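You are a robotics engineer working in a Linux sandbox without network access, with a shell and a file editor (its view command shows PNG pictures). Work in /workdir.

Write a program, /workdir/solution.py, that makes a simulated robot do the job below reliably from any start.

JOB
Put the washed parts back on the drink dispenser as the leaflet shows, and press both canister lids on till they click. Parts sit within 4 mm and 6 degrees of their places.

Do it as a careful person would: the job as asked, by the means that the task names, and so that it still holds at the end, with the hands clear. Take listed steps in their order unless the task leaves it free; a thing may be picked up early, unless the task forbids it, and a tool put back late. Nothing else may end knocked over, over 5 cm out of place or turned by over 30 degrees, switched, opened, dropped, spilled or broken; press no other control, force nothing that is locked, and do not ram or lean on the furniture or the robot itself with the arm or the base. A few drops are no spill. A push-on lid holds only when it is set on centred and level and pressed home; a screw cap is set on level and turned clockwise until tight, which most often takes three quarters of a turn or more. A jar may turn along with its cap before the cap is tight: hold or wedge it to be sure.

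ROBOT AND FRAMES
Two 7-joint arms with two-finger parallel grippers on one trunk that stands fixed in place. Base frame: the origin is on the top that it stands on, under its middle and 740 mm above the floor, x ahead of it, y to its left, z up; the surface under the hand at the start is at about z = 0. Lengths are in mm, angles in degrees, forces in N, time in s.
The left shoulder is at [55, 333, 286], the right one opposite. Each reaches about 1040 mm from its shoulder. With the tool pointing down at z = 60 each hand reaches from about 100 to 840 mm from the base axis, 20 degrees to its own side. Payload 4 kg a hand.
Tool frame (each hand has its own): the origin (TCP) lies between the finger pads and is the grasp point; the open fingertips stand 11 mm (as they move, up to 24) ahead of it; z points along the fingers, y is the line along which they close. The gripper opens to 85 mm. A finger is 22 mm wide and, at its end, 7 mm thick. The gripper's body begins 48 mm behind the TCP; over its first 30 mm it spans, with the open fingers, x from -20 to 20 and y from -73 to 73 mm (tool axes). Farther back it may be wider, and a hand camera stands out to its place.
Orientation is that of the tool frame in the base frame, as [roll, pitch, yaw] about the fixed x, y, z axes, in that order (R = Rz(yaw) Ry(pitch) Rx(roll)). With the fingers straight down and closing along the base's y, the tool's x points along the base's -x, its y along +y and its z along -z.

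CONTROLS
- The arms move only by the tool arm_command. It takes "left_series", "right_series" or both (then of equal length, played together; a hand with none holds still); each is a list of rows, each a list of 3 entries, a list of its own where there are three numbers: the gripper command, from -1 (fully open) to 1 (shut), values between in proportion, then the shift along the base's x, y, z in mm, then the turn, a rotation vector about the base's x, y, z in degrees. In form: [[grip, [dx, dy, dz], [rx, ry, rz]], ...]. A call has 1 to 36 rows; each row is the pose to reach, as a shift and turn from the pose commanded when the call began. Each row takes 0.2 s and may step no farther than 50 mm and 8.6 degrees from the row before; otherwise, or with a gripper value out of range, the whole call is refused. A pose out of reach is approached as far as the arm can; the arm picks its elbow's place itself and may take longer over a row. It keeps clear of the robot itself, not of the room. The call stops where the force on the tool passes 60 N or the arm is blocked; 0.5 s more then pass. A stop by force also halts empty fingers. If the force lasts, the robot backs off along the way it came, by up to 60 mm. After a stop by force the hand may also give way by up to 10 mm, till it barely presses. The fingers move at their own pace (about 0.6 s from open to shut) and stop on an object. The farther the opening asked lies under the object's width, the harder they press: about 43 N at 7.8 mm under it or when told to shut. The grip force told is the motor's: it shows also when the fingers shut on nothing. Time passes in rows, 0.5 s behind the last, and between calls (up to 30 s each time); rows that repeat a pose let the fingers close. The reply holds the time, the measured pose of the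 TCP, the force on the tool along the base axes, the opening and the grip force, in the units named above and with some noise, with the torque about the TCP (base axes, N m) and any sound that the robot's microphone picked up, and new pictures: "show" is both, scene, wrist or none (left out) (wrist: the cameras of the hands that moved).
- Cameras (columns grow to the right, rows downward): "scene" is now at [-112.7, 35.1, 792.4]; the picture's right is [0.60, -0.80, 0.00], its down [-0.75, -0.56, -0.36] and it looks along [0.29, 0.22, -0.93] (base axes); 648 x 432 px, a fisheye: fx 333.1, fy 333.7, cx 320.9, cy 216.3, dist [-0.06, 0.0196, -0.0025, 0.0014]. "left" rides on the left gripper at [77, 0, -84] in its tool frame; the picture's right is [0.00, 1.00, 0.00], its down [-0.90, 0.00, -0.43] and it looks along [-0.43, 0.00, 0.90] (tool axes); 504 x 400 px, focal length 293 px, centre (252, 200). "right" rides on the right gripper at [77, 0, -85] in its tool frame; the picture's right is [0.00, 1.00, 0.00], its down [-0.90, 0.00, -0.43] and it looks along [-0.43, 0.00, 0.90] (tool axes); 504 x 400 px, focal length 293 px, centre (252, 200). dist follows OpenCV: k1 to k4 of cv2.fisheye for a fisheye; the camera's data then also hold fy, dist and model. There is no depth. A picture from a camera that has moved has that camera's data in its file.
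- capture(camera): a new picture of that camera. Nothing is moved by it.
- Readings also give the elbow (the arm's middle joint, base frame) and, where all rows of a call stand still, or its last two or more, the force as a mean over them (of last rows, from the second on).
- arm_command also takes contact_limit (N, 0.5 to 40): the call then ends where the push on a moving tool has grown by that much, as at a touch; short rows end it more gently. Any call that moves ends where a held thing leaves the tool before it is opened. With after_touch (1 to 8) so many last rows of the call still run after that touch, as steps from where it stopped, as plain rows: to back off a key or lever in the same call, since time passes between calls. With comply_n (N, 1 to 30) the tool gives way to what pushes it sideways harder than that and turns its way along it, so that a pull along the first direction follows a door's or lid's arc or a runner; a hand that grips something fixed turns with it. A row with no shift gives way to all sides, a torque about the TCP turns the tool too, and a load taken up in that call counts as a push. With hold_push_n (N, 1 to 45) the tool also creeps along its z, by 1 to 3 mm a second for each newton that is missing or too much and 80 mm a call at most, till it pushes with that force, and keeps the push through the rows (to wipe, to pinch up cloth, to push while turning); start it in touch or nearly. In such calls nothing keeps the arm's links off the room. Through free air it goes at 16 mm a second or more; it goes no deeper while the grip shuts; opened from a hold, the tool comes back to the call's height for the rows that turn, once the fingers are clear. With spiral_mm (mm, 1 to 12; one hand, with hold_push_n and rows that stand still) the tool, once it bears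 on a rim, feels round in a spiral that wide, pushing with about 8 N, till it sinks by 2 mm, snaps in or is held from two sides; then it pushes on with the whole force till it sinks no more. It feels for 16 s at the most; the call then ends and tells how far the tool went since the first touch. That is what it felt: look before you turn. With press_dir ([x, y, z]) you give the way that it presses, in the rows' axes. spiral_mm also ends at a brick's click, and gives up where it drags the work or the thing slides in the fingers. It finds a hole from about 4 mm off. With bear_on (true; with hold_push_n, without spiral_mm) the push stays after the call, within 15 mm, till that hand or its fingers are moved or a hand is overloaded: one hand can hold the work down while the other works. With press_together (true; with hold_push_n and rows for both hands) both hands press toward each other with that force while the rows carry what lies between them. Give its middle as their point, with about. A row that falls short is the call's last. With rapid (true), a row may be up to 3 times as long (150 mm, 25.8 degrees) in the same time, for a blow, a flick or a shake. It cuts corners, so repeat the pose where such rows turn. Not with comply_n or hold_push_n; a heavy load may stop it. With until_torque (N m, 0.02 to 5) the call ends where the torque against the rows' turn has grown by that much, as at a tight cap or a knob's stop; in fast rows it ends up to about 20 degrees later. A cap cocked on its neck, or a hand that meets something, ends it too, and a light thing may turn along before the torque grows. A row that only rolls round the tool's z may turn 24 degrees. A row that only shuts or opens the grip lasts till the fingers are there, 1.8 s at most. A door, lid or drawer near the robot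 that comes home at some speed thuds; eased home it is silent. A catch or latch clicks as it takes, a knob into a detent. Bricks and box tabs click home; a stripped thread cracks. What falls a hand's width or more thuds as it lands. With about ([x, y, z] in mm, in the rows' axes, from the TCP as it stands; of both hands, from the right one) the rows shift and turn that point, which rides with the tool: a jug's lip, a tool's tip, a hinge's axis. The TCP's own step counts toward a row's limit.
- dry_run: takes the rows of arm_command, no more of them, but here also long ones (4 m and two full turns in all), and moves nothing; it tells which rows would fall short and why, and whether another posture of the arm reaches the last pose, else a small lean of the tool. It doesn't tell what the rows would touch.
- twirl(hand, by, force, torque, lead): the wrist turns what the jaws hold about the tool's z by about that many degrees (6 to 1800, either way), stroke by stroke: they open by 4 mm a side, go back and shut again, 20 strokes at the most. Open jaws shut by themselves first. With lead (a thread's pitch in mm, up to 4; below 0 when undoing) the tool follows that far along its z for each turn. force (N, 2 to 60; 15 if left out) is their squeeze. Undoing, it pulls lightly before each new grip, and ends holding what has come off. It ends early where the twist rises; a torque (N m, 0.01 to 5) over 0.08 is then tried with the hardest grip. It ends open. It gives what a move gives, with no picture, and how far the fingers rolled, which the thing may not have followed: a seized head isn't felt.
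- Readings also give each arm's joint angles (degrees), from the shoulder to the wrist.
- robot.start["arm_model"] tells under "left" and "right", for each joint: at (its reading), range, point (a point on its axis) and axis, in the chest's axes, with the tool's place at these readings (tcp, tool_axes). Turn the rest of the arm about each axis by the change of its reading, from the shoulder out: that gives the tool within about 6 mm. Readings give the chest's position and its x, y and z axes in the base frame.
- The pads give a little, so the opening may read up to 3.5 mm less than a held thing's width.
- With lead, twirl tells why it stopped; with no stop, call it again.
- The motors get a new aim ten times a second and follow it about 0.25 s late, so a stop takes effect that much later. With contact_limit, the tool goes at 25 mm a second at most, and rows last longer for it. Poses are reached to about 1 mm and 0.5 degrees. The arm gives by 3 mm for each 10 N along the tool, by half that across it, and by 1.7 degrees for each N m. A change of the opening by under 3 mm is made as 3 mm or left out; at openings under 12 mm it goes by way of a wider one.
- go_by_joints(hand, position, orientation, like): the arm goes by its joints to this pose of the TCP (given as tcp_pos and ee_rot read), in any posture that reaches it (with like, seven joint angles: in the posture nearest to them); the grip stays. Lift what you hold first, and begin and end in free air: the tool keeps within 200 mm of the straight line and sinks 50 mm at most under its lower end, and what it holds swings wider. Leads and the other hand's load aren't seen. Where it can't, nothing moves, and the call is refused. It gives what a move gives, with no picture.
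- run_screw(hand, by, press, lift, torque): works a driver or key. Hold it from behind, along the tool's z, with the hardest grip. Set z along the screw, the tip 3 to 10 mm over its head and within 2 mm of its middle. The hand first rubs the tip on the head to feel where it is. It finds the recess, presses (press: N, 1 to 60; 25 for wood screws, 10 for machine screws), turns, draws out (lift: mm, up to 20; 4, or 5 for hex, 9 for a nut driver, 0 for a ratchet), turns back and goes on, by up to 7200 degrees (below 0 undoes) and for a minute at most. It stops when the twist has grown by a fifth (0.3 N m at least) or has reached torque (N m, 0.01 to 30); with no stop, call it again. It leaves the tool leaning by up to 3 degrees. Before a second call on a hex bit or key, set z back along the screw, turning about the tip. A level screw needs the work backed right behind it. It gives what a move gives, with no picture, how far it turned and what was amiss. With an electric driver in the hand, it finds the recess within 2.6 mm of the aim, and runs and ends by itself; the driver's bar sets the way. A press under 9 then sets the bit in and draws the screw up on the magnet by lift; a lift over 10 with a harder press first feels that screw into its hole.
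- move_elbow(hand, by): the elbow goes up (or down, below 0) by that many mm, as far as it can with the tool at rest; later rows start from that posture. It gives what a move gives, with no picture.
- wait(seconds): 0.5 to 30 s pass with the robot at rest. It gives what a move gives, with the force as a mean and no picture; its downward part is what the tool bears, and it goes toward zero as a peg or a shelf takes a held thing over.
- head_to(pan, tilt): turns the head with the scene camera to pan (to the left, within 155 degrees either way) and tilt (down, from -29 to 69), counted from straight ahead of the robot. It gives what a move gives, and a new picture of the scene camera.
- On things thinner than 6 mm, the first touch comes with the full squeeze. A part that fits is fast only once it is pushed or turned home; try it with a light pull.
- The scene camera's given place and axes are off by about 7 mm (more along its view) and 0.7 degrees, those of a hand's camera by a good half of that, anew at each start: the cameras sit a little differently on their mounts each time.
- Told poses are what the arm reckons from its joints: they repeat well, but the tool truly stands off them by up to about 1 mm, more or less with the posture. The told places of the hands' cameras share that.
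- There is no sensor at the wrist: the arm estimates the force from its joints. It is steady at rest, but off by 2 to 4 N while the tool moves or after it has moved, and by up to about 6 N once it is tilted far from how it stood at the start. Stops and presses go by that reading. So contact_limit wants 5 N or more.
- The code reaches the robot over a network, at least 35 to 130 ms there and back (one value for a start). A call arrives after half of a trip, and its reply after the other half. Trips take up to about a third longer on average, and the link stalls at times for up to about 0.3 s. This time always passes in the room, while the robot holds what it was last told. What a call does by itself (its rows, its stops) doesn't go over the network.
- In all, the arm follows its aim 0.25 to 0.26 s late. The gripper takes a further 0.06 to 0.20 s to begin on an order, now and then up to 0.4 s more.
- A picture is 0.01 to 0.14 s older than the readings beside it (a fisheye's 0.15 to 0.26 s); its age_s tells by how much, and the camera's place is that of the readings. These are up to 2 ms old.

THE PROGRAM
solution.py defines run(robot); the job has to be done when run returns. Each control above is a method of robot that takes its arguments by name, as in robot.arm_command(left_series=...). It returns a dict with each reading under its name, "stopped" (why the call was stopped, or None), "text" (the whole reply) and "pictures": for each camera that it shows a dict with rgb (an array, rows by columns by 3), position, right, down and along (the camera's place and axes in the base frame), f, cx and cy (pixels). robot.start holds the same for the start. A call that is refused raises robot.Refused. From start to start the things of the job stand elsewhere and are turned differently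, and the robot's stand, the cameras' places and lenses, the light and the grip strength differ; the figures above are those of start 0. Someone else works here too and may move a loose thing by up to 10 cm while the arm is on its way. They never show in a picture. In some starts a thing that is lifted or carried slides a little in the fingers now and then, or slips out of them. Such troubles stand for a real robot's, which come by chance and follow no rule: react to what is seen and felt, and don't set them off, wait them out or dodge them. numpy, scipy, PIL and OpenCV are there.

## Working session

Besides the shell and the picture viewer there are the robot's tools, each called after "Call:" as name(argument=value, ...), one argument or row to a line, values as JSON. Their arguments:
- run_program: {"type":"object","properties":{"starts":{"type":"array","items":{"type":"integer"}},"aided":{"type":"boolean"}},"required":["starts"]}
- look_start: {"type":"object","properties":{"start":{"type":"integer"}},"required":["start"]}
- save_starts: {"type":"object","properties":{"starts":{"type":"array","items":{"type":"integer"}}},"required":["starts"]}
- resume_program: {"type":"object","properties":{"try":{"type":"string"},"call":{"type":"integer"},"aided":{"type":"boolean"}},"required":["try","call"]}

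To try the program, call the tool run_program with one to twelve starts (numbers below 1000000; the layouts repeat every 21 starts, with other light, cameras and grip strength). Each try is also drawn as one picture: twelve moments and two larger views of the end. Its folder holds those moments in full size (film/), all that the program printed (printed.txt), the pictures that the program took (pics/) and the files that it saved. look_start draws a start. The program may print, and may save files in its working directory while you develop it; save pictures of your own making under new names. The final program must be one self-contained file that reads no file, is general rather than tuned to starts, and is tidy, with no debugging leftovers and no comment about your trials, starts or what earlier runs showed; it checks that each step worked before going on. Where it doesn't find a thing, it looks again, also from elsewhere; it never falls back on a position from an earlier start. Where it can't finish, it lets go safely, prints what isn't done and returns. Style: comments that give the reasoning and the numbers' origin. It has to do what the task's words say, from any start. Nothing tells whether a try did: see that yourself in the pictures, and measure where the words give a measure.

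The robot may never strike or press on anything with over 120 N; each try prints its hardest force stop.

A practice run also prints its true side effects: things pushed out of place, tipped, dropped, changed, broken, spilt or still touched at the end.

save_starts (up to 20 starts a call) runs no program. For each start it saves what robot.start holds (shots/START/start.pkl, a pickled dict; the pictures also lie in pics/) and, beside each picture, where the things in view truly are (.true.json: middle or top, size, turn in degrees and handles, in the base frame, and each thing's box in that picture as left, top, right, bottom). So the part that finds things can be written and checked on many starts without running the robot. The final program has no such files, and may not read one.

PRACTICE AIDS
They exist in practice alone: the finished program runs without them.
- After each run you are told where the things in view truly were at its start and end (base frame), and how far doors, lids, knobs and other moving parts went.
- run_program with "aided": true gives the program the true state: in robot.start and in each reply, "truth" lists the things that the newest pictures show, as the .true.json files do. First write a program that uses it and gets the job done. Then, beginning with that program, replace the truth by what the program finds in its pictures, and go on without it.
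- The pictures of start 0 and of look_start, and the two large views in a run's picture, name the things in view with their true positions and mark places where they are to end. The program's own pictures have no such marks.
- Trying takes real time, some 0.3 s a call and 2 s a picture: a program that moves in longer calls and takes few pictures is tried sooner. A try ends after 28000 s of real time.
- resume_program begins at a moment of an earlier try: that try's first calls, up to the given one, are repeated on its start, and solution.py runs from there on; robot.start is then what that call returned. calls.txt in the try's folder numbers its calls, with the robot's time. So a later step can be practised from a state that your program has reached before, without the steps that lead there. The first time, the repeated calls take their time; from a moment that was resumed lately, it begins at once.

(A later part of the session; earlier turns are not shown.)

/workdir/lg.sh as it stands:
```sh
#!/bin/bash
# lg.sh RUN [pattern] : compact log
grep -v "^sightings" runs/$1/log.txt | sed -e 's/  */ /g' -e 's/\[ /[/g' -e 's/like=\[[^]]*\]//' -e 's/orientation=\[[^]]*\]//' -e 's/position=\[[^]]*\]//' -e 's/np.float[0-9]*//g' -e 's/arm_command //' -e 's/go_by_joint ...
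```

```bash
cd /workdir; cat src/e_plan.py src/f_body.py
```

```text
# ---------------------------------------------------------------------------------- planning

# The room round the dispenser, in its frame: the wall on its left, the window behind it, and the
# counter on its right, which belongs to other work and is not examined, so the hands stay above it.
WALL_X, WINDOW_Y, OTHER_WORK_X, OTHER_WORK_Z = -640, 495, 720, 270
SWIVELS = np.array([0, -25, 25, -50, 50, -80, 80])
LEVERS = np.array([12, 12, 8, 9, 5, 5, 2.5])  # mm that a degree of each joint moves the hand, at most
FAR = 40.0  # gaps wider than this need not be known exactly

# Gaps to keep: to things, to the robot itself, and above the counter. Slow straight moves may pass
# closely (the robot's own guard stops at 7 by these balls); joint moves stray, and pass over parts
# that may have been moved unseen (up to 90 tall).
CLOSE, WIDE, GATE = np.array([2, 7, 3]), np.array([15, 17, 100]), np.array([20, 21, 108])
TIGHT = np.array([-1, 5, 3])  # where nothing else is left: the models are that unsure, and a touch stops the hand

Way = namedtuple("Way", "cost tools joints")  # a straight-line path, from a working pose out to free air
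Plan = namedtuple("Plan", "cost hand thing grasp reach take put")  # reach: the empty hand's way to the part


def begun_at(way, tool):
    """The tool poses of a way, moved so that it begins at a slightly different pose."""
    places = np.array(way.tools)[:, :3, 3]
    return pose(tool[:3, :3], places - places[0] + tool[:3, 3])


class Hand:
    """One arm: its kinematics, its latest readings, the opening asked of it, and what it holds."""

    def __init__(self, start, side):
        self.side, self.arm, self.mount = side, Arm(start, side), Mount()
        self.opening, self.load, self.grasp, self.grasped, self.other = OPEN, None, None, 0, None
        self.knocked = False  # whether its load has struck something since it was last measured
        self.read(start)
        self.sight = inv(self.tool) @ told_pose(start["pictures"][side])  # the camera in the tool frame

    def read(self, reply):
        self.q = np.array(reply[f"{self.side}_joint angles"])
        R = Rotation.from_euler("xyz", reply[f"{self.side}_ee_rot"], degrees=True).as_matrix()
        self.tool = pose(R, reply[f"{self.side}_tcp_pos"])
        self.width = float(np.clip(reply[f"{self.side}_gripper_width"], 0, OPEN))
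        self.force = np.array(reply[f"{self.side}_wrist_force"])

    def balls(self, q=None, widths=None):
        """Centres and radii of the links and the hand, for one posture or many."""
        tool, links = self.arm.forward(self.q if q is None else q)
        hand = np.unique(np.concatenate([hand_balls(w) for w in widths or [self.width]]), axis=0)
        return np.concatenate([links, apply(tool, hand[:, :3])], -2), np.r_[Arm.LINK_RADII, hand[:, 3]]

    def body(self):
        return np.r_[self.arm.column, np.c_[self.balls()]]


def sweep(a, b, step):
    """Postures on the straight joint move from a to b, so that the hand moves by `step` mm at most."""
    return np.linspace(a, b, int(np.abs(b - a) @ LEVERS / step) + 2)


def ball_gaps(centres, radii, balls):
    """For each posture, the least gap between its balls and a fixed set."""
    gaps = np.full(centres.shape[:2], FAR)
    for group in np.array_split(balls, len(balls) // 12 + 1):
        low, high = group[:, :3].min(0), group[:, :3].max(0)
        near = (np.abs(centres - (low + high) / 2) < (high - low) / 2 + group[:, 3].max() + 100).all(-1)
        apart = norm(centres[near][:, None] - group[:, :3], axis=-1) - group[:, 3]
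        gaps[near] = np.minimum(gaps[near], apart.min(1) - np.broadcast_to(radii, near.shape)[near])
    return gaps.min(1)


class Room:
    """The things known so far, and the search for postures and paths that keep clear of them."""

    def __init__(self):
        self.things, self.dispenser, self.close = [], None, CLOSE
        self.snags = []  # hands and tool poses that could not be reached, though the models saw no reason
        self.floor = 175  # till the counter has been looked over, paths also clear the 265 mm leaflet

    def distance(self, points, radii, without=None):
        """Gap from each ball to the nearest wall or thing."""
        radii = np.broadcast_to(radii, points.shape[:-1])
        gaps = np.full(radii.shape, FAR)
        if self.dispenser:
            x, y, z = np.moveaxis(apply(inv(self.dispenser.T), points), -1, 0)
            walls = np.minimum(x - WALL_X, WINDOW_Y - y)
            other_work = corner_distance(np.maximum(OTHER_WORK_X - x, -100 - y), z - OTHER_WORK_Z)
            gaps = np.minimum(gaps, np.minimum(walls, other_work) - radii)
        low = points[..., 2] - radii < 280 + FAR  # nothing on the counter is taller
        points, radii, least = points[low], radii[low], gaps[low]
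        for thing in self.things:
            if thing is not without:
                local = apply(inv(thing.T), points)
                near = (np.abs(local - thing.shape.middle) - thing.shape.half).max(1) - radii < least
                if near.any():
                    least[near] = np.minimum(least[near], thing.shape.distance(local[near]) - radii[near])
        gaps[low] = least
        return gaps

    def gaps(self, hand, q, widths, load=None, without=None, whole=False):
        """For each posture: the gaps to things, to the robot itself, and to the counter.

        Of the other arm only the fixed column counts unless `whole`, as it can be moved.
        """
        centres, radii = hand.balls(q, widths)
        upper_arm = centres[:, :10]
        if load is not None:
            carried = apply(hand.arm.forward(q)[0] @ load.T, load.shape.hull)
            centres, radii = np.concatenate([centres, carried], 1), np.r_[radii, np.zeros(carried.shape[1])]
        things = self.distance(centres[:, 2:], radii[2:], without).min(1)  # the shoulder stays where it is
        other = hand.other.body() if whole else hand.other.arm.column
        robot = np.minimum(ball_gaps(centres, radii, np.r_[HEAD_POST, other]),
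                           ball_gaps(centres[:, 17:], radii[17:], hand.arm.column))
        own = norm(centres[:, 17:, None] - upper_arm[:, None, [0, 1, 3, 5]], axis=-1).min(-1) - radii[17:] - 52
        return np.c_[things, np.minimum(robot, own.min(1)), (centres[..., 2] - radii)[:, 10:].min(1) - self.floor]

    def postures(self, hand, tools, widths, without=None):
        """For each tool pose and swivel: the joint angles, and a cost that is infinite where they won't do."""
        q = hand.arm.inverse(tools[..., None, :, :], SWIVELS)
        spare = hand.arm.spare(q)
        cost = np.full(spare.shape, np.inf)
        for k in range(len(SWIVELS)):  # wider swivels only where narrower ones left something to wish for
            todo = (spare[..., k] > 0.5) & (cost.min(-1) > 5 + abs(SWIVELS[k]) / 5)
            if todo.any():
                room = self.gaps(hand, q[..., k, :][todo], widths, None, without) - self.close
                squeeze = np.maximum(10 - room[:, :2], 0).sum(1) + np.maximum(12 - spare[..., k][todo], 0)
                cost[..., k][todo] = np.where(room.min(1) >= 0, abs(SWIVELS[k]) / 5 + 1.5 * squeeze, np.inf)
        for snagged, T in self.snags:  # each failure speaks against that pose, and a little against that hand there
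            apart, alike = norm(tools[..., :3, 3] - T[:3, 3], axis=-1), (tools * T)[..., :3, :3].sum((-1, -2)) > 2.98
            cost += (snagged is hand) * (30 * (alike & (apart < 15)) + 10 * (apart < 60))[..., None]
        return q, cost

    def way_out(self, hand, q, widths, load=None, rise=0, without=None):
        """A path of small straight steps from a posture to free air, the first `rise` mm straight up."""
        ring = rot(2, np.arange(0, 360, 30))[..., 0]
        headings = np.r_[[[0, 0, 1]], ring * 0.25 + [0, 0, 0.97], ring * 0.7 + [0, 0, 0.7], ring]
        tools, joints = [hand.arm.forward(q)[0]], [q]
        room = self.gaps(hand, q[None], widths, load, without)[0]
        while (room < GATE).any():
            risen = tools[-1][2, 3] - tools[0][2, 3]
            steep = headings[:13] if risen < 30 else headings  # till the fingers are past what they were round
            steps = headings[:1] * min(12, rise - risen) if risen < rise - 0.1 else steep * 12
            nexts = shifted(tools[-1], steps)
            q = hand.arm.inverse(nexts, joints[0][2])
            ok = (hand.arm.spare(q) > min(1, hand.arm.spare(joints[0]) - 0.1)) & (np.abs(q - joints[-1]).max(1) < 15)
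            if len(tools) > 34 or not ok.any():
                return None
            nexts, q, steps = nexts[ok], q[ok], steps[ok]
            empty, laden = (self.gaps(hand, q, widths, carried, without) for carried in (None, load))
            upward = steps[:, 2] == norm(steps, axis=1)  # a part may slide up along what it sat in
            allowed = (empty >= np.minimum(self.close, room)).all(1) & (upward | (laden >= CLOSE + [4, 0, 0]).all(1))
            worth = np.minimum(laden - GATE, 0) @ [1, 1, 0] * 0.5 * (room[2] > GATE[2] - 30) + steps[:, 2] + upward
            if not allowed.any():
                return None
            best = np.argmax(np.where(allowed, worth, -np.inf))
            tools.append(nexts[best])
            joints.append(q[best])
            room = laden[best]
        return Way(len(tools) / 2, tools, joints)

    def best_way(self, hand, q, cost, widths, load, rise, without=None):
        """The cheapest of a grasp's postures from which there is a way out, or None."""
        for index in np.argsort(cost, axis=None)[:7]:
            index = np.unravel_index(index, cost.shape)
            way = np.isfinite(cost[index]) and self.way_out(hand, q[index], widths, load, rise, without)
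            if way:
                return way._replace(cost=way.cost + cost[index])
        return None

    def way_in(self, hand, way, thing, opening):
        """The empty hand's way to a grasp. A wall of a part that lies on its side is reached from its open end."""
        if thing.T[2, 2] > 0.9 or thing.shape.gap(inv(thing.T) @ way.tools, hand_balls(opening)) > 0:
            return way
        tools = shifted(way.tools[0], np.arange(0, 49, 12)[:, None] * thing.T[:3, 2])
        q = hand.arm.inverse(tools, way.joints[0][2])
        if hand.arm.spare(q).min() < 0.5 or (self.gaps(hand, q, [opening], None, thing) < self.close).any():
            return None
        rest = self.way_out(hand, q[-1], [opening])
        return rest and Way(rest.cost, [*tools[:-1], *rest.tools], [*q[:-1], *rest.joints])

    def waypoints(self, hand, heights, rolls, spacing=21):
        """Postures with the fingers down, all round the arm's column, for some angles of the last joint."""
        grid = itertools.product((270, 390, 520), range(-168, 169, spacing), heights, rolls)
        radius, bearing, z, roll = np.array(list(grid)).T
        tools = shifted(at(z=z, yaw=bearing) @ pose(DOWN, radius[:, None] * [1, 0, 0]), hand.arm.shoulder * [1, 1, 0])
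        q = hand.arm.inverse(tools, 0)
        q[:, 6] = roll
        return q[hand.arm.spare(q) > 0]

    def route(self, hand, goal, whole):
        """Postures that lead to a goal by straight joint moves, or None (a lazily checked road map)."""
        def gaps(q):
            return self.gaps(hand, q, [hand.width], hand.load, whole=whole)

        margins = np.minimum(WIDE, gaps(np.array([hand.q, goal])).min(0) - 1)

        def free(a, b):
            q = sweep(a, b, 30)
            return all((gaps(part) >= margins).all() for part in (q[2::5], q) if len(part))

        if free(hand.q, goal):
            return goal[None]
        nodes = self.waypoints(hand, (240, 340, 440), (hand.q[6], goal[6]))
        nodes = np.r_[[hand.q, goal], nodes[(gaps(nodes) >= GATE).all(1)]]
        lengths = norm((nodes[:, None] - nodes) * LEVERS, axis=-1) + 80
        lengths[0, 1] = lengths[1, 0] = 0  # zero stands for no road
        checked = set()
        for _ in range(400):
            before = dijkstra(lengths, indices=1, return_predecessors=True)[1]
            if before[0] < 0:
                break
            path = [0]
            while path[-1] != 1:
                path.append(before[path[-1]])
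            for a, b in zip(path, path[1:]):
                if (a, b) not in checked and not free(nodes[a], nodes[b]):
                    lengths[a, b] = lengths[b, a] = 0
                    break
                checked.add((a, b))
            else:
                return nodes[path[1:]]
        return None

    def free_places(self, kind, rest, toward):
        """Poses for a part on the open counter, well within an arm's reach; those nearest a point come first."""
        yaws = np.arange(0, 360 / len(kind.turns) if rest is kind.rests[0] else 360, 45)
        x, y, yaw = np.array(list(itertools.product(range(-500, 551, 50), range(-250, 251, 50), yaws))).T
        places = self.dispenser.T @ at(x, y, 0, yaw) @ rest
        feet = norm(places[:, None, :3, 3] - [(0, 0, 0), (60, 330, 0), (60, -330, 0)], axis=2).min(1)
        places = places[(self.distance(apply(places, kind.shape.hull), 0).min(1) > 20) & (feet > 190) & (feet < 640)]
        return places[np.argsort(norm(places[:, :3, 3] - toward, axis=1))][:200]

    def way_to(self, hand, goal, rise):
        """The best way for a hand to bring its load to a goal, or None."""
        q, cost = self.postures(hand, goal @ hand.load.kind.turns @ inv(hand.load.T), parting(hand.grasped))
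        cost += np.nan_to_num(np.abs(q[..., 6] - hand.q[6])) / 60
        return self.best_way(hand, q, cost, parting(hand.grasped), hand.load, rise)

    def transfer(self, hand, thing, goal, rise):
        """The best plan by which this hand takes a thing to a goal, or None."""
        kind = thing.kind
        holds = np.array([grasp.tool for grasp in kind.takes])
        ends = [T @ kind.turns @ holds[:, None] for T in (goal, thing.T)]
        q = np.zeros((2, len(holds), len(kind.turns), len(SWIVELS), 7))
        cost = np.full(q.shape[:-1], np.inf)
        from_above = (ends[1][..., 2, 2] < -0.55).any(1)
        for width in {grasp.width for grasp in kind.takes}:
            todo = from_above & [grasp.width == width for grasp in kind.takes]
            for end in (0, 1) if thing.loose else (1, 0):  # the harder end first
                if todo.any():
                    widths = (parting, reaching)[end](width)
                    q[end, todo], cost[end, todo] = self.postures(hand, ends[end][todo], widths, thing)
                    todo &= np.isfinite(cost[end]).any((1, 2))
        cost += np.nan_to_num(np.abs(q[..., 6] - hand.q[6])) / 60  # rather not roll the wrist far
        totals = cost.min((2, 3)).sum(0) + [grasp.cost for grasp in kind.takes]
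        lift = 0 if thing.loose else max(30, kind.stages[0])  # it may have to be taken out of its seat again
        for i in np.argsort(totals)[:10]:
            if np.isfinite(totals[i]):
                grasp = kind.takes[i]
                load = Thing(kind, inv(grasp.tool))
                put = self.best_way(hand, q[0, i], cost[0, i], parting(grasp.width), load, rise, thing)
                take = put and self.best_way(hand, q[1, i], cost[1, i], reaching(grasp.width), load, lift, thing)
                reach = take and self.way_in(hand, take, thing, reaching(grasp.width)[1])
                if reach:
                    return Plan(grasp.cost + put.cost + take.cost, hand, thing, grasp, reach, take, put)
        return None


# ---------------------------------------------------------------------------------- moving

class Body:
    """Moves the arms along planned paths, takes pictures, and keeps the hands' readings up to date."""

    def __init__(self, robot):
        self.robot, self.room, self.head = robot, Room(), Mount()
        self.hands = [Hand(robot.start, side) for side in ("left", "right")]
        self.hands[0].other, self.hands[1].other = self.hands[::-1]
        self.clicks, self.lost = 0, None  # lost: a part that has gone, with the pose that it last had

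    def order(self, control, **arguments):
        reply = getattr(self.robot, control)(**arguments)
        for hand in self.hands:
            hand.read(reply)
        self.clicks += bool(re.search(r"heard:.*(snap|click)", reply["text"]))
        for hand in self.hands:
            if hand.load and hand.width < 0.6 * hand.grasped:  # the jaws are shutting, on a thinner spot or on nothing
                hand.read(self.robot.wait(seconds=0.5))
                hand.grasped = hand.width
                if hand.width < 1.2:  # the thinnest wall is 2.5 thick
                    self.lost, hand.load = Thing(hand.load.kind, hand.tool @ hand.load.T), None
                    raise Trouble(f"the {self.lost.kind.name} slipped out")
        return reply

    def view(self, picture, hand=None):
        """A picture of a hand's camera or the head's; all but that hand itself is masked generously."""
        far = np.concatenate([HEAD_POST] + [other.body() for other in self.hands if other is not hand])
        far[:, 3] = 1.1 * far[:, 3] + 3
        if hand is None:
            return View(picture, told_pose(picture), self.head, far)
        own = hand.body()
        own[own[:, 3] > 40, 3] += 6
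        # The camera's told place and the TCP's disagree by a millimetre; the TCP is the one that is steered.
        return View(picture, hand.tool @ hand.sight, hand.mount, np.r_[far, own], [pads(hand.width, hand.tool)])

    def look(self, hand):
        return self.view(self.robot.capture(camera=hand.side)["pictures"][hand.side], hand)

    def rows(self, hand, tools, **options):
        """One call with a row for each tool pose. A stop resets the commanded pose, so rows start from the measured."""
        grip = float(1 - 2 * hand.opening / OPEN)
        series = [[grip, six[:3].tolist(), six[3:].tolist()] for six in (difference(hand.tool, T) for T in tools)]
        return self.order("arm_command", show="none", **{f"{hand.side}_series": series}, **options)

    def glide(self, hand, tools, step=14, **options):
        """Straight moves through tool poses, `step` mm or 5 degrees a row; gives the reason of a stop, or None."""
        poses = []
        for a, b in zip([hand.tool, *tools], tools):
            six = difference(a, b)
            count = int(max(norm(six[:3]) / step, norm(six[3:]) / 5)) + 1
            for part in nudge(six * np.arange(1, count + 1)[:, None] / count):
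                poses.append(pose(part[:3, :3] @ a[:3, :3], a[:3, 3] + part[:3, 3]))
        for first in range(0, len(poses), 36):
            stopped = self.rows(hand, poses[first:first + 36], **options)["stopped"]
            if stopped:
                return stopped
        arrived, rest = near(hand.tool, tools[-1], 4, 3), difference(hand.tool, tools[-1])[:3]
        if norm(rest) > 2:  # something bears the hand: ease off, so that it does not press on
            self.rows(hand, [shifted(hand.tool, -np.clip(rest, -25, 25))])
        return None if arrived else "fell short"

    def grip(self, hand, opening):
        if opening != hand.opening:
            hand.opening = opening
            self.rows(hand, [hand.tool] * 4)

    def back_out(self, hand, tools):
        """Leaves along a way from wherever on it the hand has stopped."""
        nearest = np.argmin(norm(tools[:, :3, 3] - hand.tool[:3, 3], axis=1))
        self.glide(hand, tools[min(nearest + 1, len(tools) - 1):])

    def rise(self, hand):
        """Brings the hand out into free air, if it is not there."""
        if (self.room.gaps(hand, hand.q[None], [hand.width], hand.load) < WIDE).any():
            way = self.room.way_out(hand, hand.q, [hand.width], hand.load)
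            self.glide(hand, way.tools[1:] if way else [shifted(hand.tool, (0, 0, 60))], contact_limit=15)

    def follow(self, hand, path):
        """Joint moves through postures, in pieces short enough for the robot to keep to their line."""
        for goal in path:
            count = int(np.abs(goal - hand.q)[:6].max() / 45) + 1
            for q in np.linspace(hand.q, goal, count + 1)[1:]:
                T = hand.arm.forward(q)[0]
                angles = Rotation.from_matrix(T[:3, :3]).as_euler("xyz", degrees=True)
                try:
                    stopped = self.order("go_by_joints", hand=hand.side, position=T[:3, 3].tolist(),
                                         orientation=angles.tolist(), like=q.tolist())["stopped"]
                except self.robot.Refused:  # close to the other arm, only rows are taken
                    stopped = self.glide(hand, hand.arm.forward(sweep(hand.q, q, 40)[1:])[0], step=45)
                if stopped:
                    raise Trouble(f"a move of the {hand.side} arm ended early: {stopped}")

    def parking(self, hand, inward):
        """Postures in free air, with the shoulder turned toward the other arm by `inward` degrees at most."""
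        spots = self.room.waypoints(hand, (240, 340, 440), (hand.q[6], -90, 90), 7)
        spots = spots[spots[:, 0] < inward]
        return spots[(self.room.gaps(hand, spots, [hand.width], hand.load) >= GATE).all(1)]

    def park(self, hand, spots, worth=0):
        """Goes to a near and worthy one of some postures, past the other arm as it stands; tells whether it did."""
        self.rise(hand)
        for spot in spots[np.argsort(np.abs(spots - hand.q) @ LEVERS - worth)][:8]:
            path = self.room.route(hand, spot, whole=True)
            if path is not None:
                self.follow(hand, path)
                return True
        return False

    def make_way(self, hand, postures):
        """Moves the other arm aside if it stands near any of this arm's postures; tells whether it is clear now."""
        other = hand.other
        centres, radii = hand.balls(postures, [OPEN])
        fine = np.c_[centres.reshape(-1, 3), np.tile(radii, len(postures))]
        coarse = fine[fine[:, 3] > 20] + [0, 0, 0, 20]  # the large balls, grown to cover the small ones
        if hand.load:
            coarse = np.r_[coarse, np.c_[hand.arm.forward(postures)[0][:, :3, 3], np.full(len(postures), 120)]]

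        def gaps(q):
            """Its shoulder cannot leave, but it can turn its narrow side; so there half of the gap will do."""
            centres, radii = other.balls(q)
            return np.minimum(ball_gaps(centres[:, 5:], radii[5:], coarse),
                              2 * ball_gaps(centres[:, :5], radii[:5], fine))

        if gaps(other.q[None])[0] > 25:
            return True
        spots = self.parking(other, 50)  # farther in stands the head's post
        room = gaps(spots)
        enough = min(room.max(initial=0) - 4, 25)
        return gaps(other.q[None])[0] > enough or self.park(other, spots[room > enough], 100 * room[room > enough])

    def travel(self, hand, goal, then=()):
        """Goes to a posture in free air, with the other arm clear of the way there and of the postures `then`."""
        self.rise(hand)
        for _ in range(3):
            path = self.room.route(hand, goal, whole=False)
            if path is not None:
                postures = [sweep(a, b, 90) for a, b in zip([hand.q, *path], path)] + [[q] for q in then[::3]]
                if self.make_way(hand, np.concatenate(postures)):
                    return self.follow(hand, path)
            # It may be this arm that hems the other one in, or it may be too low to turn its wrist.
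            if not self.park(hand, self.parking(hand, 5)) and hand.tool[2, 3] < 400:
                self.glide(hand, [shifted(hand.tool, (0, 0, 90))], contact_limit=15)
        raise Trouble(f"the {hand.side} arm finds no way")

    def go_to_top(self, hand, way):
        """Goes to where a way ends in free air; a way that can't be reached counts as a snag in later plans."""
        try:
            self.travel(hand, way.joints[-1], way.joints)
        except Trouble:
            if not self.lost:
                self.room.snags.append((hand, way.tools[0]))
            raise
```

```bash
cd /workdir; cat src/g_find.py
```

```text
# ---------------------------------------------------------------------------------- finding things

ON_COUNTER = [4, 4, 0, 0, 0, 3]  # the freedom of a thing that stands on the counter

LEANS = nudge([(x, y, z, a, b, 0) for x in range(-6, 7, 3) for y in range(-6, 7, 3) for z in range(-12, 13, 4)
               for a in range(-20, 21, 5) for b in range(-20, 21, 5)])  # how a fallen part may lie off the level


class Scout:
    """Finds the dispenser, the leaflet and the parts, and learns how the cameras sit."""

    MOUNT_FREEDOM = [2, 2, 2, 0.4, 0.4, 0.4]

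    def __init__(self, body):
        self.body, self.room = body, body.room
        pictures = body.robot.start["pictures"]
        self.views = [body.view(pictures[hand.side], hand) for hand in body.hands]
        self.scenes = [body.view(pictures["scene"])]
        self.pad_sights = [self.sight_pads(hand, pictures[hand.side]) for hand in body.hands]

    def sight_pads(self, hand, picture):
        """The pads' place is known exactly, so their picture shows how the hand's camera is shifted."""
        thing, view = pads(hand.width, hand.tool), View(picture, told_pose(picture), hand.mount, np.zeros((0, 4)))
        points, tangents, _ = view.edges(thing)
        _, normals, scale = view.trace(thing.T, points, tangents)
        across, along = np.arange(-11.0, 12), np.arange(-27, 28, 1.5)  # it is least sure along its view
        shifts = np.array(list(itertools.product(across, across, along)))
        pixels = view.lens(apply(inv(view.told) @ thing.T, points) - shifts[:, None])
        scores = (sample(blur(view.lines, 1.5), pixels) * doubled(normals) * scale[:, None]).sum((1, 2))
        hand.mount.T = at(*shifts[scores.argmax()])
        fit([(thing, view)], {hand.mount: self.MOUNT_FREEDOM}, [3, 2, 2, 1.5, 1.5, 1])
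        return thing, view

    def dispenser_guesses(self, view):
        """Likely poses of the dispenser round the largest red patch; its tower looks alike from both sides."""
        red, green, blue = np.moveaxis(view.colour, -1, 0)
        reddish = (red - green > 0.3) & (np.abs(green - blue) < (red - green) / 2)
        ticks = np.arange(-1100.0, 1101, 20)
        grid = np.stack(np.meshgrid(ticks, ticks, [120], indexing="ij"), -1)[:, :, 0]
        patch = cv2.blur(sample(reddish.astype(np.float32), view.project(grid)) * view.shows(grid), (9, 9))
        if patch.max() < 0.2:
            return []
        centre = grid[np.unravel_index(patch.argmax(), patch.shape)][:2]
        return [T @ flip for _, T in candidates(view, DISPENSER.shape, np.eye(4), range(0, 360, 6), centre, 140, 5, 2)
                for flip in (np.eye(4), at(0, 110, 0, 180))]

    def dispenser_in(self, view, guess):
        """How much a picture speaks for the dispenser near a pose, and its best fit there."""
        if view.support(Thing(DISPENSER, guess))[1] < 0.1:
            return 0, guess
        yaws = yaw_of(guess) + np.arange(-4, 5, 2)
        thing = Thing(DISPENSER, candidates(view, DISPENSER.shape, np.eye(4), yaws, guess[:2, 3], 28, 4, 1)[0][1])
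        fit([(thing, view)], {thing: [10, 10, 6, 1, 1, 4]}, [4, 3, 3, 2, 2, 1.5])
        amount = len(view.edges(thing)[0]) / len(DISPENSER.shape.points)
        return (view.support(thing)[0] - 0.25) * amount, at(*thing.T[:2, 3], 0, yaw_of(thing.T))  # 0.25 is chance

    def turn_head(self, pan, tilt):
        reply = self.body.order("head_to", pan=float(np.clip(pan, -150, 150)), tilt=float(np.clip(tilt, 30, 68)))
        self.scenes.append(self.body.view(reply["pictures"]["scene"]))
        return self.scenes[-1]

    def swing_arms(self):
        """Turns each arm outward, high above the counter, as it may be hiding something."""
        for hand in self.body.hands:
            spots = self.body.parking(hand, max(hand.q[0] - 25, -130))
            self.body.park(hand, spots[hand.arm.forward(spots)[0][:, 2, 3] > 400])

    def find_dispenser(self):
        views = self.views + self.scenes
        for pan in (60, 0, -60, None):
            verdicts = [[self.dispenser_in(view, guess) for view in views]
                        for guess in itertools.chain(*map(self.dispenser_guesses, views))]
            best = max(verdicts, key=lambda verdict: sum(worth for worth, _ in verdict), default=[(0, None)])
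            worth, T = max(best, key=lambda item: item[0])
            if worth > 0.08:
                self.room.dispenser = Thing(DISPENSER, T, np.eye(4))
                self.room.things = [self.room.dispenser]
                return
            if pan is not None:
                self.swing_arms()
                views = [self.turn_head(pan, 55)] + [self.body.look(hand) for hand in self.body.hands]
        raise Trouble("the dispenser is not to be seen")

    def leaflet_in(self, view):
        """The best fit of a sheet that faces the front and is full of print, with its worth."""
        D, found = self.room.dispenser, [(0, None)]
        sheet = np.array(list(itertools.product(range(-190, 191, 10), range(-130, 131, 10), [0])))
        yaws = yaw_of(D.T) + np.arange(-30, 31, 3)
        for centre in apply(D.T, np.array([(x, 330, 0) for x in (-320, 0, 320)])):
            for _, T in candidates(view, LEAFLET.shape, EASEL, yaws, centre[:2], 170, 8, 3):
                thing = Thing(LEAFLET, T)
                fit([(thing, view)], {thing: [10, 6, 10, 1, 3, 3]}, [4, 3, 3, 2, 2, 1.5], [D])
                support, share = view.support(thing, [D])
                face = apply(thing.T, sheet)
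                face = face[view.shows(face)]
                eye = apply(inv(thing.T), view.eye)[0]  # seen edge-on, any long line would pass for a sheet
                if share > 0.6 and len(face) and eye[2] > 0.2 * norm(eye) and not thing.overlaps(D):
                    found.append((support * norm(sample(view.lines, view.project(face)[None]), axis=2).mean(), thing))
        return max(found, key=lambda item: item[0])

    def find_leaflet(self):
        """The leaflet's easel is only an obstacle; the head camera shows it whole unless an arm is in front."""
        x, y, _ = apply(self.room.dispenser.T, np.array([150, 250, 0]))[0] - HEAD_POST[-1, :3]
        for turn in range(5):
            view = self.turn_head(np.degrees(np.arctan2(y, x)), 50) if turn else self.scenes[0]
            if view.support(self.room.dispenser)[1] > 0.3:
                fit([(self.room.dispenser, view)], {view.mount: [5, 5, 8, 0.6, 0.6, 0.6]}, [4, 3, 3, 2, 2, 1.5])
            worth, thing = self.leaflet_in(view)
            if worth > 0.08:
                sights = [(thing, view) for view in [view] + self.views if view.support(thing)[1] > 0.2]
                fit(sights, {thing: [10, 6, 10, 1, 2, 2]}, [6, 4, 4, 3, 2, 2], self.room.things)
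                self.room.things.append(thing)
                return
            if turn:
                self.swing_arms()

    def sightings(self, view, kinds, centres, reach, known):
        """Parts that the picture bears out on the counter round some centres, each with its worth."""
        found = []
        for kind, centre in itertools.product(kinds, centres):
            for score, T in candidates(view, kind.shape, np.eye(4), kind.yaws, centre[:2], reach, 3, 3):
                thing = Thing(kind, T)
                if score > 0.12 and view.support(thing, known)[1] > 0.55 and view.has_colour(thing, known):
                    fit([(thing, view)], {thing: ON_COUNTER}, [3, 2, 1.5, 1], known)
                    settle(thing, [view], known)
                    support, share = view.support(thing, known)
                    if support > kind.least and not any(map(thing.overlaps, known)):
                        found.append(((support - kind.least) * share ** 2 * len(kind.shape.points) ** 0.5, thing))
        return found

    def missing(self, things):
        """The kinds of which `things` has too few, once for each missing part."""
        kinds = [kind for kind, _ in STEPS]
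        for thing in things:
            if thing.kind in kinds:
                kinds.remove(thing.kind)
        return kinds

    def outlooks(self, spots):
        """Postures to look down from, each with its hand and the spots that it should show."""
        found = []
        for hand, view in zip(self.body.hands, self.views):
            q = self.room.waypoints(hand, (315, 390), (-144, -72, 0, 72, 144))
            q = q[(self.room.gaps(hand, q, [OPEN]) >= GATE).all(1)]
            for posture, camera in zip(q, hand.arm.forward(q)[0] @ hand.sight):
                local = apply(inv(camera), spots)  # the fingers fill the picture's lower corners
                shown = (np.abs(view.lens(local) - view.centre + [0, 30]) < view.centre - [35, 65]).all(1)
                found.append((hand, posture, shown & self.plain_from(camera[:3, 3], spots)))
        return found

    def plain_from(self, eye, spots):
        """Which spots are near enough to an eye for small parts to show, and not behind the dispenser."""
        into = inv(self.room.dispenser.T)
        behind = DISPENSER.shape.hides(apply(into, spots), apply(into, eye)[0], 15)
        return (norm(spots - eye, axis=1) < 600) & ~behind

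    def tour(self, views, centre=None):
        """Yields pictures of the counter, each with the spots it shows: of all of it, or from a centre outward."""
        D = self.room.dispenser
        spots = np.array(list(itertools.product(range(-620, 661, 40), range(-300, 341, 40), [10])), float)
        spots = spots[DISPENSER.shape.distance(spots) > 30]
        if centre is not None:  # what fell may also lie in the dispenser, or on it
            spots = np.r_[spots, [(x, y, 40 if y < 0 else 200) for x in range(-60, 61, 40) for y in range(-70, 91, 40)]]
        spots = apply(D.T, spots)
        feet = np.array([(0, 0, 0)] + [hand.arm.shoulder for hand in self.body.hands])
        spots = spots[norm((spots[:, None] - feet)[..., :2], axis=2).min(1) > 90]
        want = np.ones(len(spots)) if centre is None else 0.001 + np.exp(-norm(spots[:, :2] - centre[:2], axis=1) / 60)
        outlooks, views = self.outlooks(spots), list(views)
        for _ in range(24):
            if not views:
                worth = [want[shown].sum() / (5000 + np.abs(q - hand.q) @ LEVERS) for hand, q, shown in outlooks]
                hand, q, shown = outlooks.pop(int(np.argmax(worth)))
                want[shown] *= 0.5
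                try:
                    self.body.travel(hand, q)
                except Trouble:
                    continue
                self.body.grip(hand, OPEN)
                views.append(self.body.look(hand))
            view = views.pop(0)
            shown = view.shows(spots, 20) & self.plain_from(view.eye, spots)
            want[shown] *= 0.2
            yield view, spots[shown]

    def survey(self, views=()):
        """Looks over the counter till no part is missing; faint sightings count only after many pictures."""
        D, known, sightings, seen, surest = self.room.dispenser, list(self.room.things), [], [], 0
        tiles = apply(D.T, np.array(list(itertools.product(range(-545, 601, 187), range(-250, 321, 187), [10]))))
        wanted = self.missing(known)
        for view, spots in self.tour(views):
            seen.append(view)
            worth, T = self.dispenser_in(view, D.T) if len(known) == 1 else (0, None)
            if worth > max(surest, 0.06):  # a hand's camera places the dispenser better than the head's
                surest, D.T = worth, T
            centres = [tile for tile in tiles if (norm(spots - tile, axis=1) < 150).any()]
            sightings += self.sightings(view, dict.fromkeys(wanted), centres, 96, known)
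            things, sure = list(known), list(known)
            for worth, thing in sorted(sightings, key=lambda item: -item[0]):
                if thing.kind in self.missing(things) and not any(map(thing.overlaps, things)):
                    things.append(thing)
                    sure += [thing] * int(worth > 3 - 0.2 * len(seen))
            self.room.things, wanted = things, self.missing(sure)
            if not wanted:
                break
        return seen

    def borne_out(self, thing, views, freedom):
        """Fits a part to the pictures that show it. Gives its spare support, or -1 where it can't be."""
        things, kind = self.room.things, thing.kind
        views = [view for view in views if view.support(thing, things)[1] > 0.4]
        fit([(thing, view) for view in views], {thing: freedom}, [6, 4, 3, 2, 1.5, 1.5], things)
        settle(thing, views, things)
        supports = np.array([view.support(thing, things) for view in views])
        twins = [other for other in things if other.kind is kind and norm((other.T - thing.T)[:3, 3]) < 20]
        if len(views) < 2 or twins or supports[:, 1].min() < 0.3 or apply(thing.T, kind.shape.hull)[:, 2].min() < -4:
            return -1
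        coloured = any(view.has_colour(thing, things) for view in views)
        return np.average(supports[:, 0], weights=supports[:, 1]) - kind.least if coloured else -1

    def fallen_in(self, views, lost, seat):
        """The best fit, to two or more pictures, of a part that fell: it may lean on something or lie on its side."""
        kind, things, found = lost.kind, self.room.things, [(0, None)]
        levels = {0, 28}  # the counter and the low parts; the dispenser's foot, bridge and tower, and the part's seat
        if DISPENSER.shape.distance(apply(inv(self.room.dispenser.T), lost.T[:3, 3] * [1, 1, 0]))[0] < 40:
            levels |= {12, 133, 165, round(seat[2, 3])}
        for view, level, rest in itertools.product(views[-2:], levels, kind.rests):
            yaws = kind.yaws if rest is kind.rests[0] else range(0, 360, 8)
            for score, T in candidates(view, kind.shape, at(z=level) @ rest, yaws, lost.T[:2, 3], 150, 3, 3):
                flat, free = Thing(kind, T), Thing(kind, T)
                if score > 0.08 and view.support(flat, things)[1] > 0.4:
                    locate(view, free, things, [3] * 6, [(T @ LEANS, [3] * 6, 0)])
                    worth = self.borne_out(free, views, [6] * 6)
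                    if free.T[2, 2] > 0.9 and not any(free.overlaps(other, 8) for other in things):
                        free.T = at(*free.T[:2, 3], 0, yaw_of(free.T))  # there is nothing for it to lean on
                        worth = self.borne_out(free, views, ON_COUNTER)
                    found.append((worth, free))
                    if flat.loose:  # a free fit always gains a little, so it has to be clearly better
                        found.append((self.borne_out(flat, views, ON_COUNTER) + 0.05, flat))
        return max(found, key=lambda item: item[0])

    def recover(self, lost, seat):
        """Looks for a part that fell or was moved, from where it last was outward; gives it if it is near there."""
        hand = min(self.body.hands, key=lambda hand: norm((hand.tool - lost.T)[:3, 3]))
        views, found = [], [(0, None)]
        for view, _ in self.tour([self.body.look(hand)], lost.T[:3, 3]):
            views.append(view)
            self.refresh(view)
            if len(views) > 1:
                found.append(self.fallen_in(views, lost, seat))
            worth, thing = max(found, key=lambda item: item[0])
            if worth > 0.16 - 0.025 * len(views) and thing:
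                self.room.things.append(thing)
                return thing
            if len(views) == 6:
                break
        self.survey()
        return None

    def calibrate(self):
        """Fits the hand cameras' mounts and all things together, to every picture taken so far."""
        things = self.room.things
        sights = [(thing, view) for thing in things for view in self.views
                  if np.prod(view.support(thing, things)) > 0.4 * thing.kind.least]
        freedom = {thing: ON_COUNTER for thing in things}
        freedom.update({hand.mount: self.MOUNT_FREEDOM for hand in self.body.hands})
        fit(sights + self.pad_sights, freedom, [4, 3, 3, 2, 2, 1.5, 1.5, 1, 1], things)
        for thing in things:
            settle(thing, [view for seen, view in sights if seen is thing], things)

    def find_all(self):
        self.find_dispenser()
        self.views = self.survey(self.views)
        self.calibrate()
        self.find_leaflet()
        self.room.floor = 0

    def refresh(self, view, wanted=None):
        """Measures the loose parts in a close picture anew, and tells whether the wanted one is in sight."""
        things, seen = self.room.things, False
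        for thing in things:
            if thing.kind.takes and thing.loose and (thing is wanted or view.support(thing, things)[1] > 0.7):
                others = [other for other in things if other is not thing]
                trial = Thing(thing.kind, thing.T)
                fit([(trial, view)], {trial: ON_COUNTER}, [6, 4, 3, 2, 1.5, 1.5], others)
                least = thing.kind.least * (0.7 if thing is wanted else 1)  # it may show only in part
                found = [trial] if view.support(trial, others)[0] > least else []
                if not found or thing is wanted:  # it may have been moved by a hand's width
                    found += [new for _, new in self.sightings(view, [thing.kind], [thing.T[:, 3]], 110, others)]
                if found:
                    thing.T = max(found, key=lambda new: view.evidence(new, others)).T
                    seen |= thing is wanted
        return seen
```

```bash
cd /workdir; ./lg.sh 044_start210 | awk '/FORCED DROP/{n++} n>=3' | grep -v "^ #\|^ view" | cut -c1-250 | head -40; grep -n "thud" runs/044_start210/log.txt | cut -c1-200; tail -30 runs/044_start210/printed.txt | cut -c1-200
```

```text
>> FORCED DROP powder rotor [-65.9 80.4 282.3]
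>> the powder rotor slipped out
fallen 20.0s 0.0 None
fallen 37.6s 0.0 None
fallen 26.7s 0.0 None
fallen 7.1s 0.0 None
fallen 15.4s 0.0 None
PLAN 0.3s ('left', 'powder rotor', 24, [0. , 0. , 76.5], [0.0, 0.0, -1.0], [-49.5, 35.2, 0. , 105.7, 0. , 39.1, -41.8], [-3.7, -1.5, 0. , 120.1, -0. , 61.4, -86.3])
preview ('dispenser', [-1.5, 0. , -0. , 0. ]) ('canister', [-1.2, 0.1, -0. , -0.1])
refresh 0.2s True powder rotor [348.6 664.2 -0. ] [0.54, 1.0] ([-0.4, -0.8, -0. , -0.2], 0)
measure 2.1s in hand [0.6 0.2 76.6] [-0. -0. -179.9] err ([-0.4, 0.4, -0.2, -0. ], 0) ('dispenser', [-1.1, -0.3, -0. , -0. ]) ('canister', [-63.7, -481.3, 165. , 50.9])
measure 1.8s in hand [0.8 0.2 76.4] [-0. -0. -179.9] err ([0.1, 0.9, -0. , -0. ], 0) ('dispenser', [-1. , 0.2, -0. , -0. ]) ('canister', [-63.6, -480.8, 165. , 50.9])
measure 1.9s in hand [0.9 0.2 76.3] [-0. -0. -179.9] err ([0. , 1. , 0.3, -0. ], 0) ('dispenser', [-1. , 0.2, -0. , 0. ]) ('canister', [-63.7, -480.8, 165. , 50.9])
measure 1.8s in hand [0.9 0.1 76.1] [-0. -0. -179.9] err ([-0.5, 0.7, 0.5, -0. ], 0) ('dispenser', [-1.2, 0. , -0. , -0.1]) ('canister', [-63.8, -481. , 165. , 50.8])
measure 1.4s in hand [1. 0.1 76.1] [-0. -0. -179.9] err ([-0.1, 0.5, 0.6, -0.2], 0) ('dispenser', [-0.7, -0.3, -0. , -0.1]) ('canister', [-63.3, -481.4, 165. , 50.8])
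measure 1.5s in hand [1. 0.1 76.1] [-0. -0. -179.9] err ([-0.2, 0.6, 0.3, -0.3], 0) ('dispenser', [-1. , -0. , -0. , -0.1]) ('canister', [-63.6, -481.1, 165. , 50.8])
measure 1.2s in hand [1.2 0.1 76.2] [-0. -0. -179.9] err ([-0.9, 1.1, 0.9, 0.3], 0) ('dispenser', [-0.9, -0. , -0. , -0.1]) ('canister', [-63.4, -481.1, 165. , 50.8])
inspected powder rotor [-2. 0.1 0. -0. 0. -0. ]
>> the powder rotor is not to be seen
>> Not done: powder rotor, canister lid, canister lid
60:  #23 139s t=97.2 arm_command right_series=6 rows to 0.60 [29.6 15.  13.6] [ 2.  -4.9  2.4] -> [ 266.3 -113.6  175.8] q [ 38.  19.  -1. 113.  -7.  62. -19.] w 16.9 F [ 1.2  0.1 -2.7]  heard: thud
184:  #96 323s t=261.8 arm_command right_series=6 rows to 0.39 [  2.9 -14.3  25.6] [ 0.1 -0.1 -1.9] -> [444.3  33.6 215. ] q [ 41.  34.  -3.  76.   2.  70. 142.] w 25.9 F [-0.4  1.5 -0.5]  heard: thud
225:  #120 507s t=340.4 go_by_joints hand=right position=[388.6 119.  296.4] orientation=[179.9  -0.1 179.6] like=[ 53.6  35.2   0.1  59.1  -0.2  85.7 126.1] -> [412.1 101.  249.8] q [ 50.  36.   0.  
659:  #379 1287s t=938.2 go_by_joints hand=left position=[384.6 491.1 291.1] orientation=[-179.9   -0.3   90.7] like=[-25.6   8.8   0.8 100.    0.2  71.2 -64.2] -> [384.5 491.6 290.9] q [-25.   9.   2
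```

```bash
cd /workdir; ls runs/044_start210/pics | sed -n '95,140p' | tr '\n' ' '; cat mont.py | head -30
```

```text
160_right.json 160_right.png 162_right.json 162_right.png 168_right.json 168_right.png 170_right.json 170_right.png 173_right.json 173_right.png 176_right.json 176_right.png 184_left.json 184_left.png 186_left.json 186_left.png 188_left.json 188_left.png 194_left.json 194_left.png 196_left.json 196_left.png 198_left.json 198_left.png 201_left.json 201_left.png 206_left.json 206_left.png 208_left.json 208_left.png 210_left.json 210_left.png 216_left.json 216_left.png 218_left.json 218_left.png 221_left.json 221_left.png 224_left.json 224_left.png 227_left.json 227_left.png 232_left.json 232_left.png 234_left.json 234_left.png import sys,cv2,numpy as np
def mont(files,out,cols=3,scale=1.0,labels=None):
    ims=[cv2.imread(f) if isinstance(f,str) else f for f in files]
    h=max(i.shape[0] for i in ims);w=max(i.shape[1] for i in ims)
    rows=(len(ims)+cols-1)//cols
    M=np.zeros((rows*h,cols*w,3),np.uint8)
    for k,i in enumerate(ims):
        i=i.copy()
        lab=labels[k] if labels else (files[k].split('/')[-1] if isinstance(files[k],str) else str(k))
        cv2.putText(i,str(lab),(5,18),0,0.55,(0,255,255),1)
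        M[k//cols*h:k//cols*h+i.shape[0],k%cols*w:k%cols*w+i.shape[1]]=i
    if scale!=1: M=cv2.resize(M,None,fx=scale,fy=scale,interpolation=cv2.INTER_AREA if scale<1 else cv2.INTER_CUBIC)
    cv2.imwrite(out,M)
if __name__=='__main__':
    mont(sys.argv[4:],sys.argv[1],int(sys.argv[2]),float(sys.argv[3]))
```

```bash
cd /workdir; P=runs/044_start210/pics; python3 mont.py v/m.png 3 1.0 $P/296_left.png $P/299_left.png $P/303_right.png $P/306_left.png $P/378_left.png $P/391_left.png; grep -n "#37[6-9]\|#380" runs/044_start210/log.txt | cut -c1-330
```

```text
654:  #376 1280s t=932.2 go_by_joints hand=left position=[362.7  73.6 357.7] orientation=[-180.    -0.1   39. ] like=[ 40.   11.5  -0.1  84.1   0.1  84.4 -79.2] -> [362.8  74.2 358.1] q [ 40.  11.   1.  84.  -0.  84. -78.] w 18.4 F [-0.8 -1.8  1.5] 
655:  #377 1282s t=935.0 go_by_joints hand=left position=[324.6 345.7 360.5] orientation=[180.   0.  90.] like=[ -3.7  -6.5   0.  102.7  -0.   83.8 -86.3] -> [324.3 346.6 360.7] q [ -2.  -7.   2. 103.   0.  84. -87.] w 18.4 F [ 1.6 -2.4  0.9] 
656:  #378 1282s t=None capture camera=left 
659:  #379 1287s t=938.2 go_by_joints hand=left position=[384.6 491.1 291.1] orientation=[-179.9   -0.3   90.7] like=[-25.6   8.8   0.8 100.    0.2  71.2 -64.2] -> [384.5 491.6 290.9] q [-25.   9.   2. 100.  -0.  71. -64.] w 18.4 F [-0.4 -1.7  1.6]  heard: thud, thud
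660:  #380 1288s t=940.3 go_by_joints hand=left position=[347.4 664.1 196.5] orientation=[-180.    -0.    91.2] like=[-49.5  24.2   0.   97.2   0.   58.6 -41.8] -> [347.5 664.5 195.8] q [-48.  24.   2.  97.  -1.  59. -40.] w 18.4 F [-0.1 -1.5  2.4] [ WARN:0@0.009] global loadsave.cpp:275 findDecoder imread_('runs/044_start210/pics/296_left.png'): can't open/read file: check file path/integrity
[ WARN:0@0.009] global loadsave.cpp:275 findDecoder imread_('runs/044_start210/pics/299_left.png'): can't open/read file: check file path/integrity
[ WARN:0@0.009] global loadsave.cpp:275 findDecoder imread_('runs/044_start210/pics/303_right.png'): can't open/read file: check file path/integrity
[ WARN:0@0.009] global loadsave.cpp:275 findDecoder imread_('runs/044_start210/pics/306_left.png'): can't open/read file: check file path/integrity
[ WARN:0@0.009] global loadsave.cpp:275 findDecoder imread_('runs/044_start210/pics/378_left.png'): can't open/read file: check file path/integrity
Traceback (most recent call last):
  File "/workdir/mont.py", line 15, in <module>
    mont(sys.argv[4:],sys.argv[1],int(sys.argv[2]),float(sys.argv[3]))
    ~~~~^^^^^^^^^^^^^^^^^^^^^^^^^^^^^^^^^^^^^^^^^^^^^^^^^^^^^^^^^^^^^^
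  File "/workdir/mont.py", line 4, in mont
    h=max(i.shape[0] for i in ims);w=max(i.shape[1] for i in ims)
  File "/workdir/mont.py", line 4, in <genexpr>
    h=max(i.shape[0] for i in ims);w=max(i.shape[1] for i in ims)
          ^^^^^^^
AttributeError: 'NoneType' object has no attribute 'shape'
```

View /workdir/v/m.png

```text
The path /workdir/v/m.png does not exist. Please provide a valid path.
```

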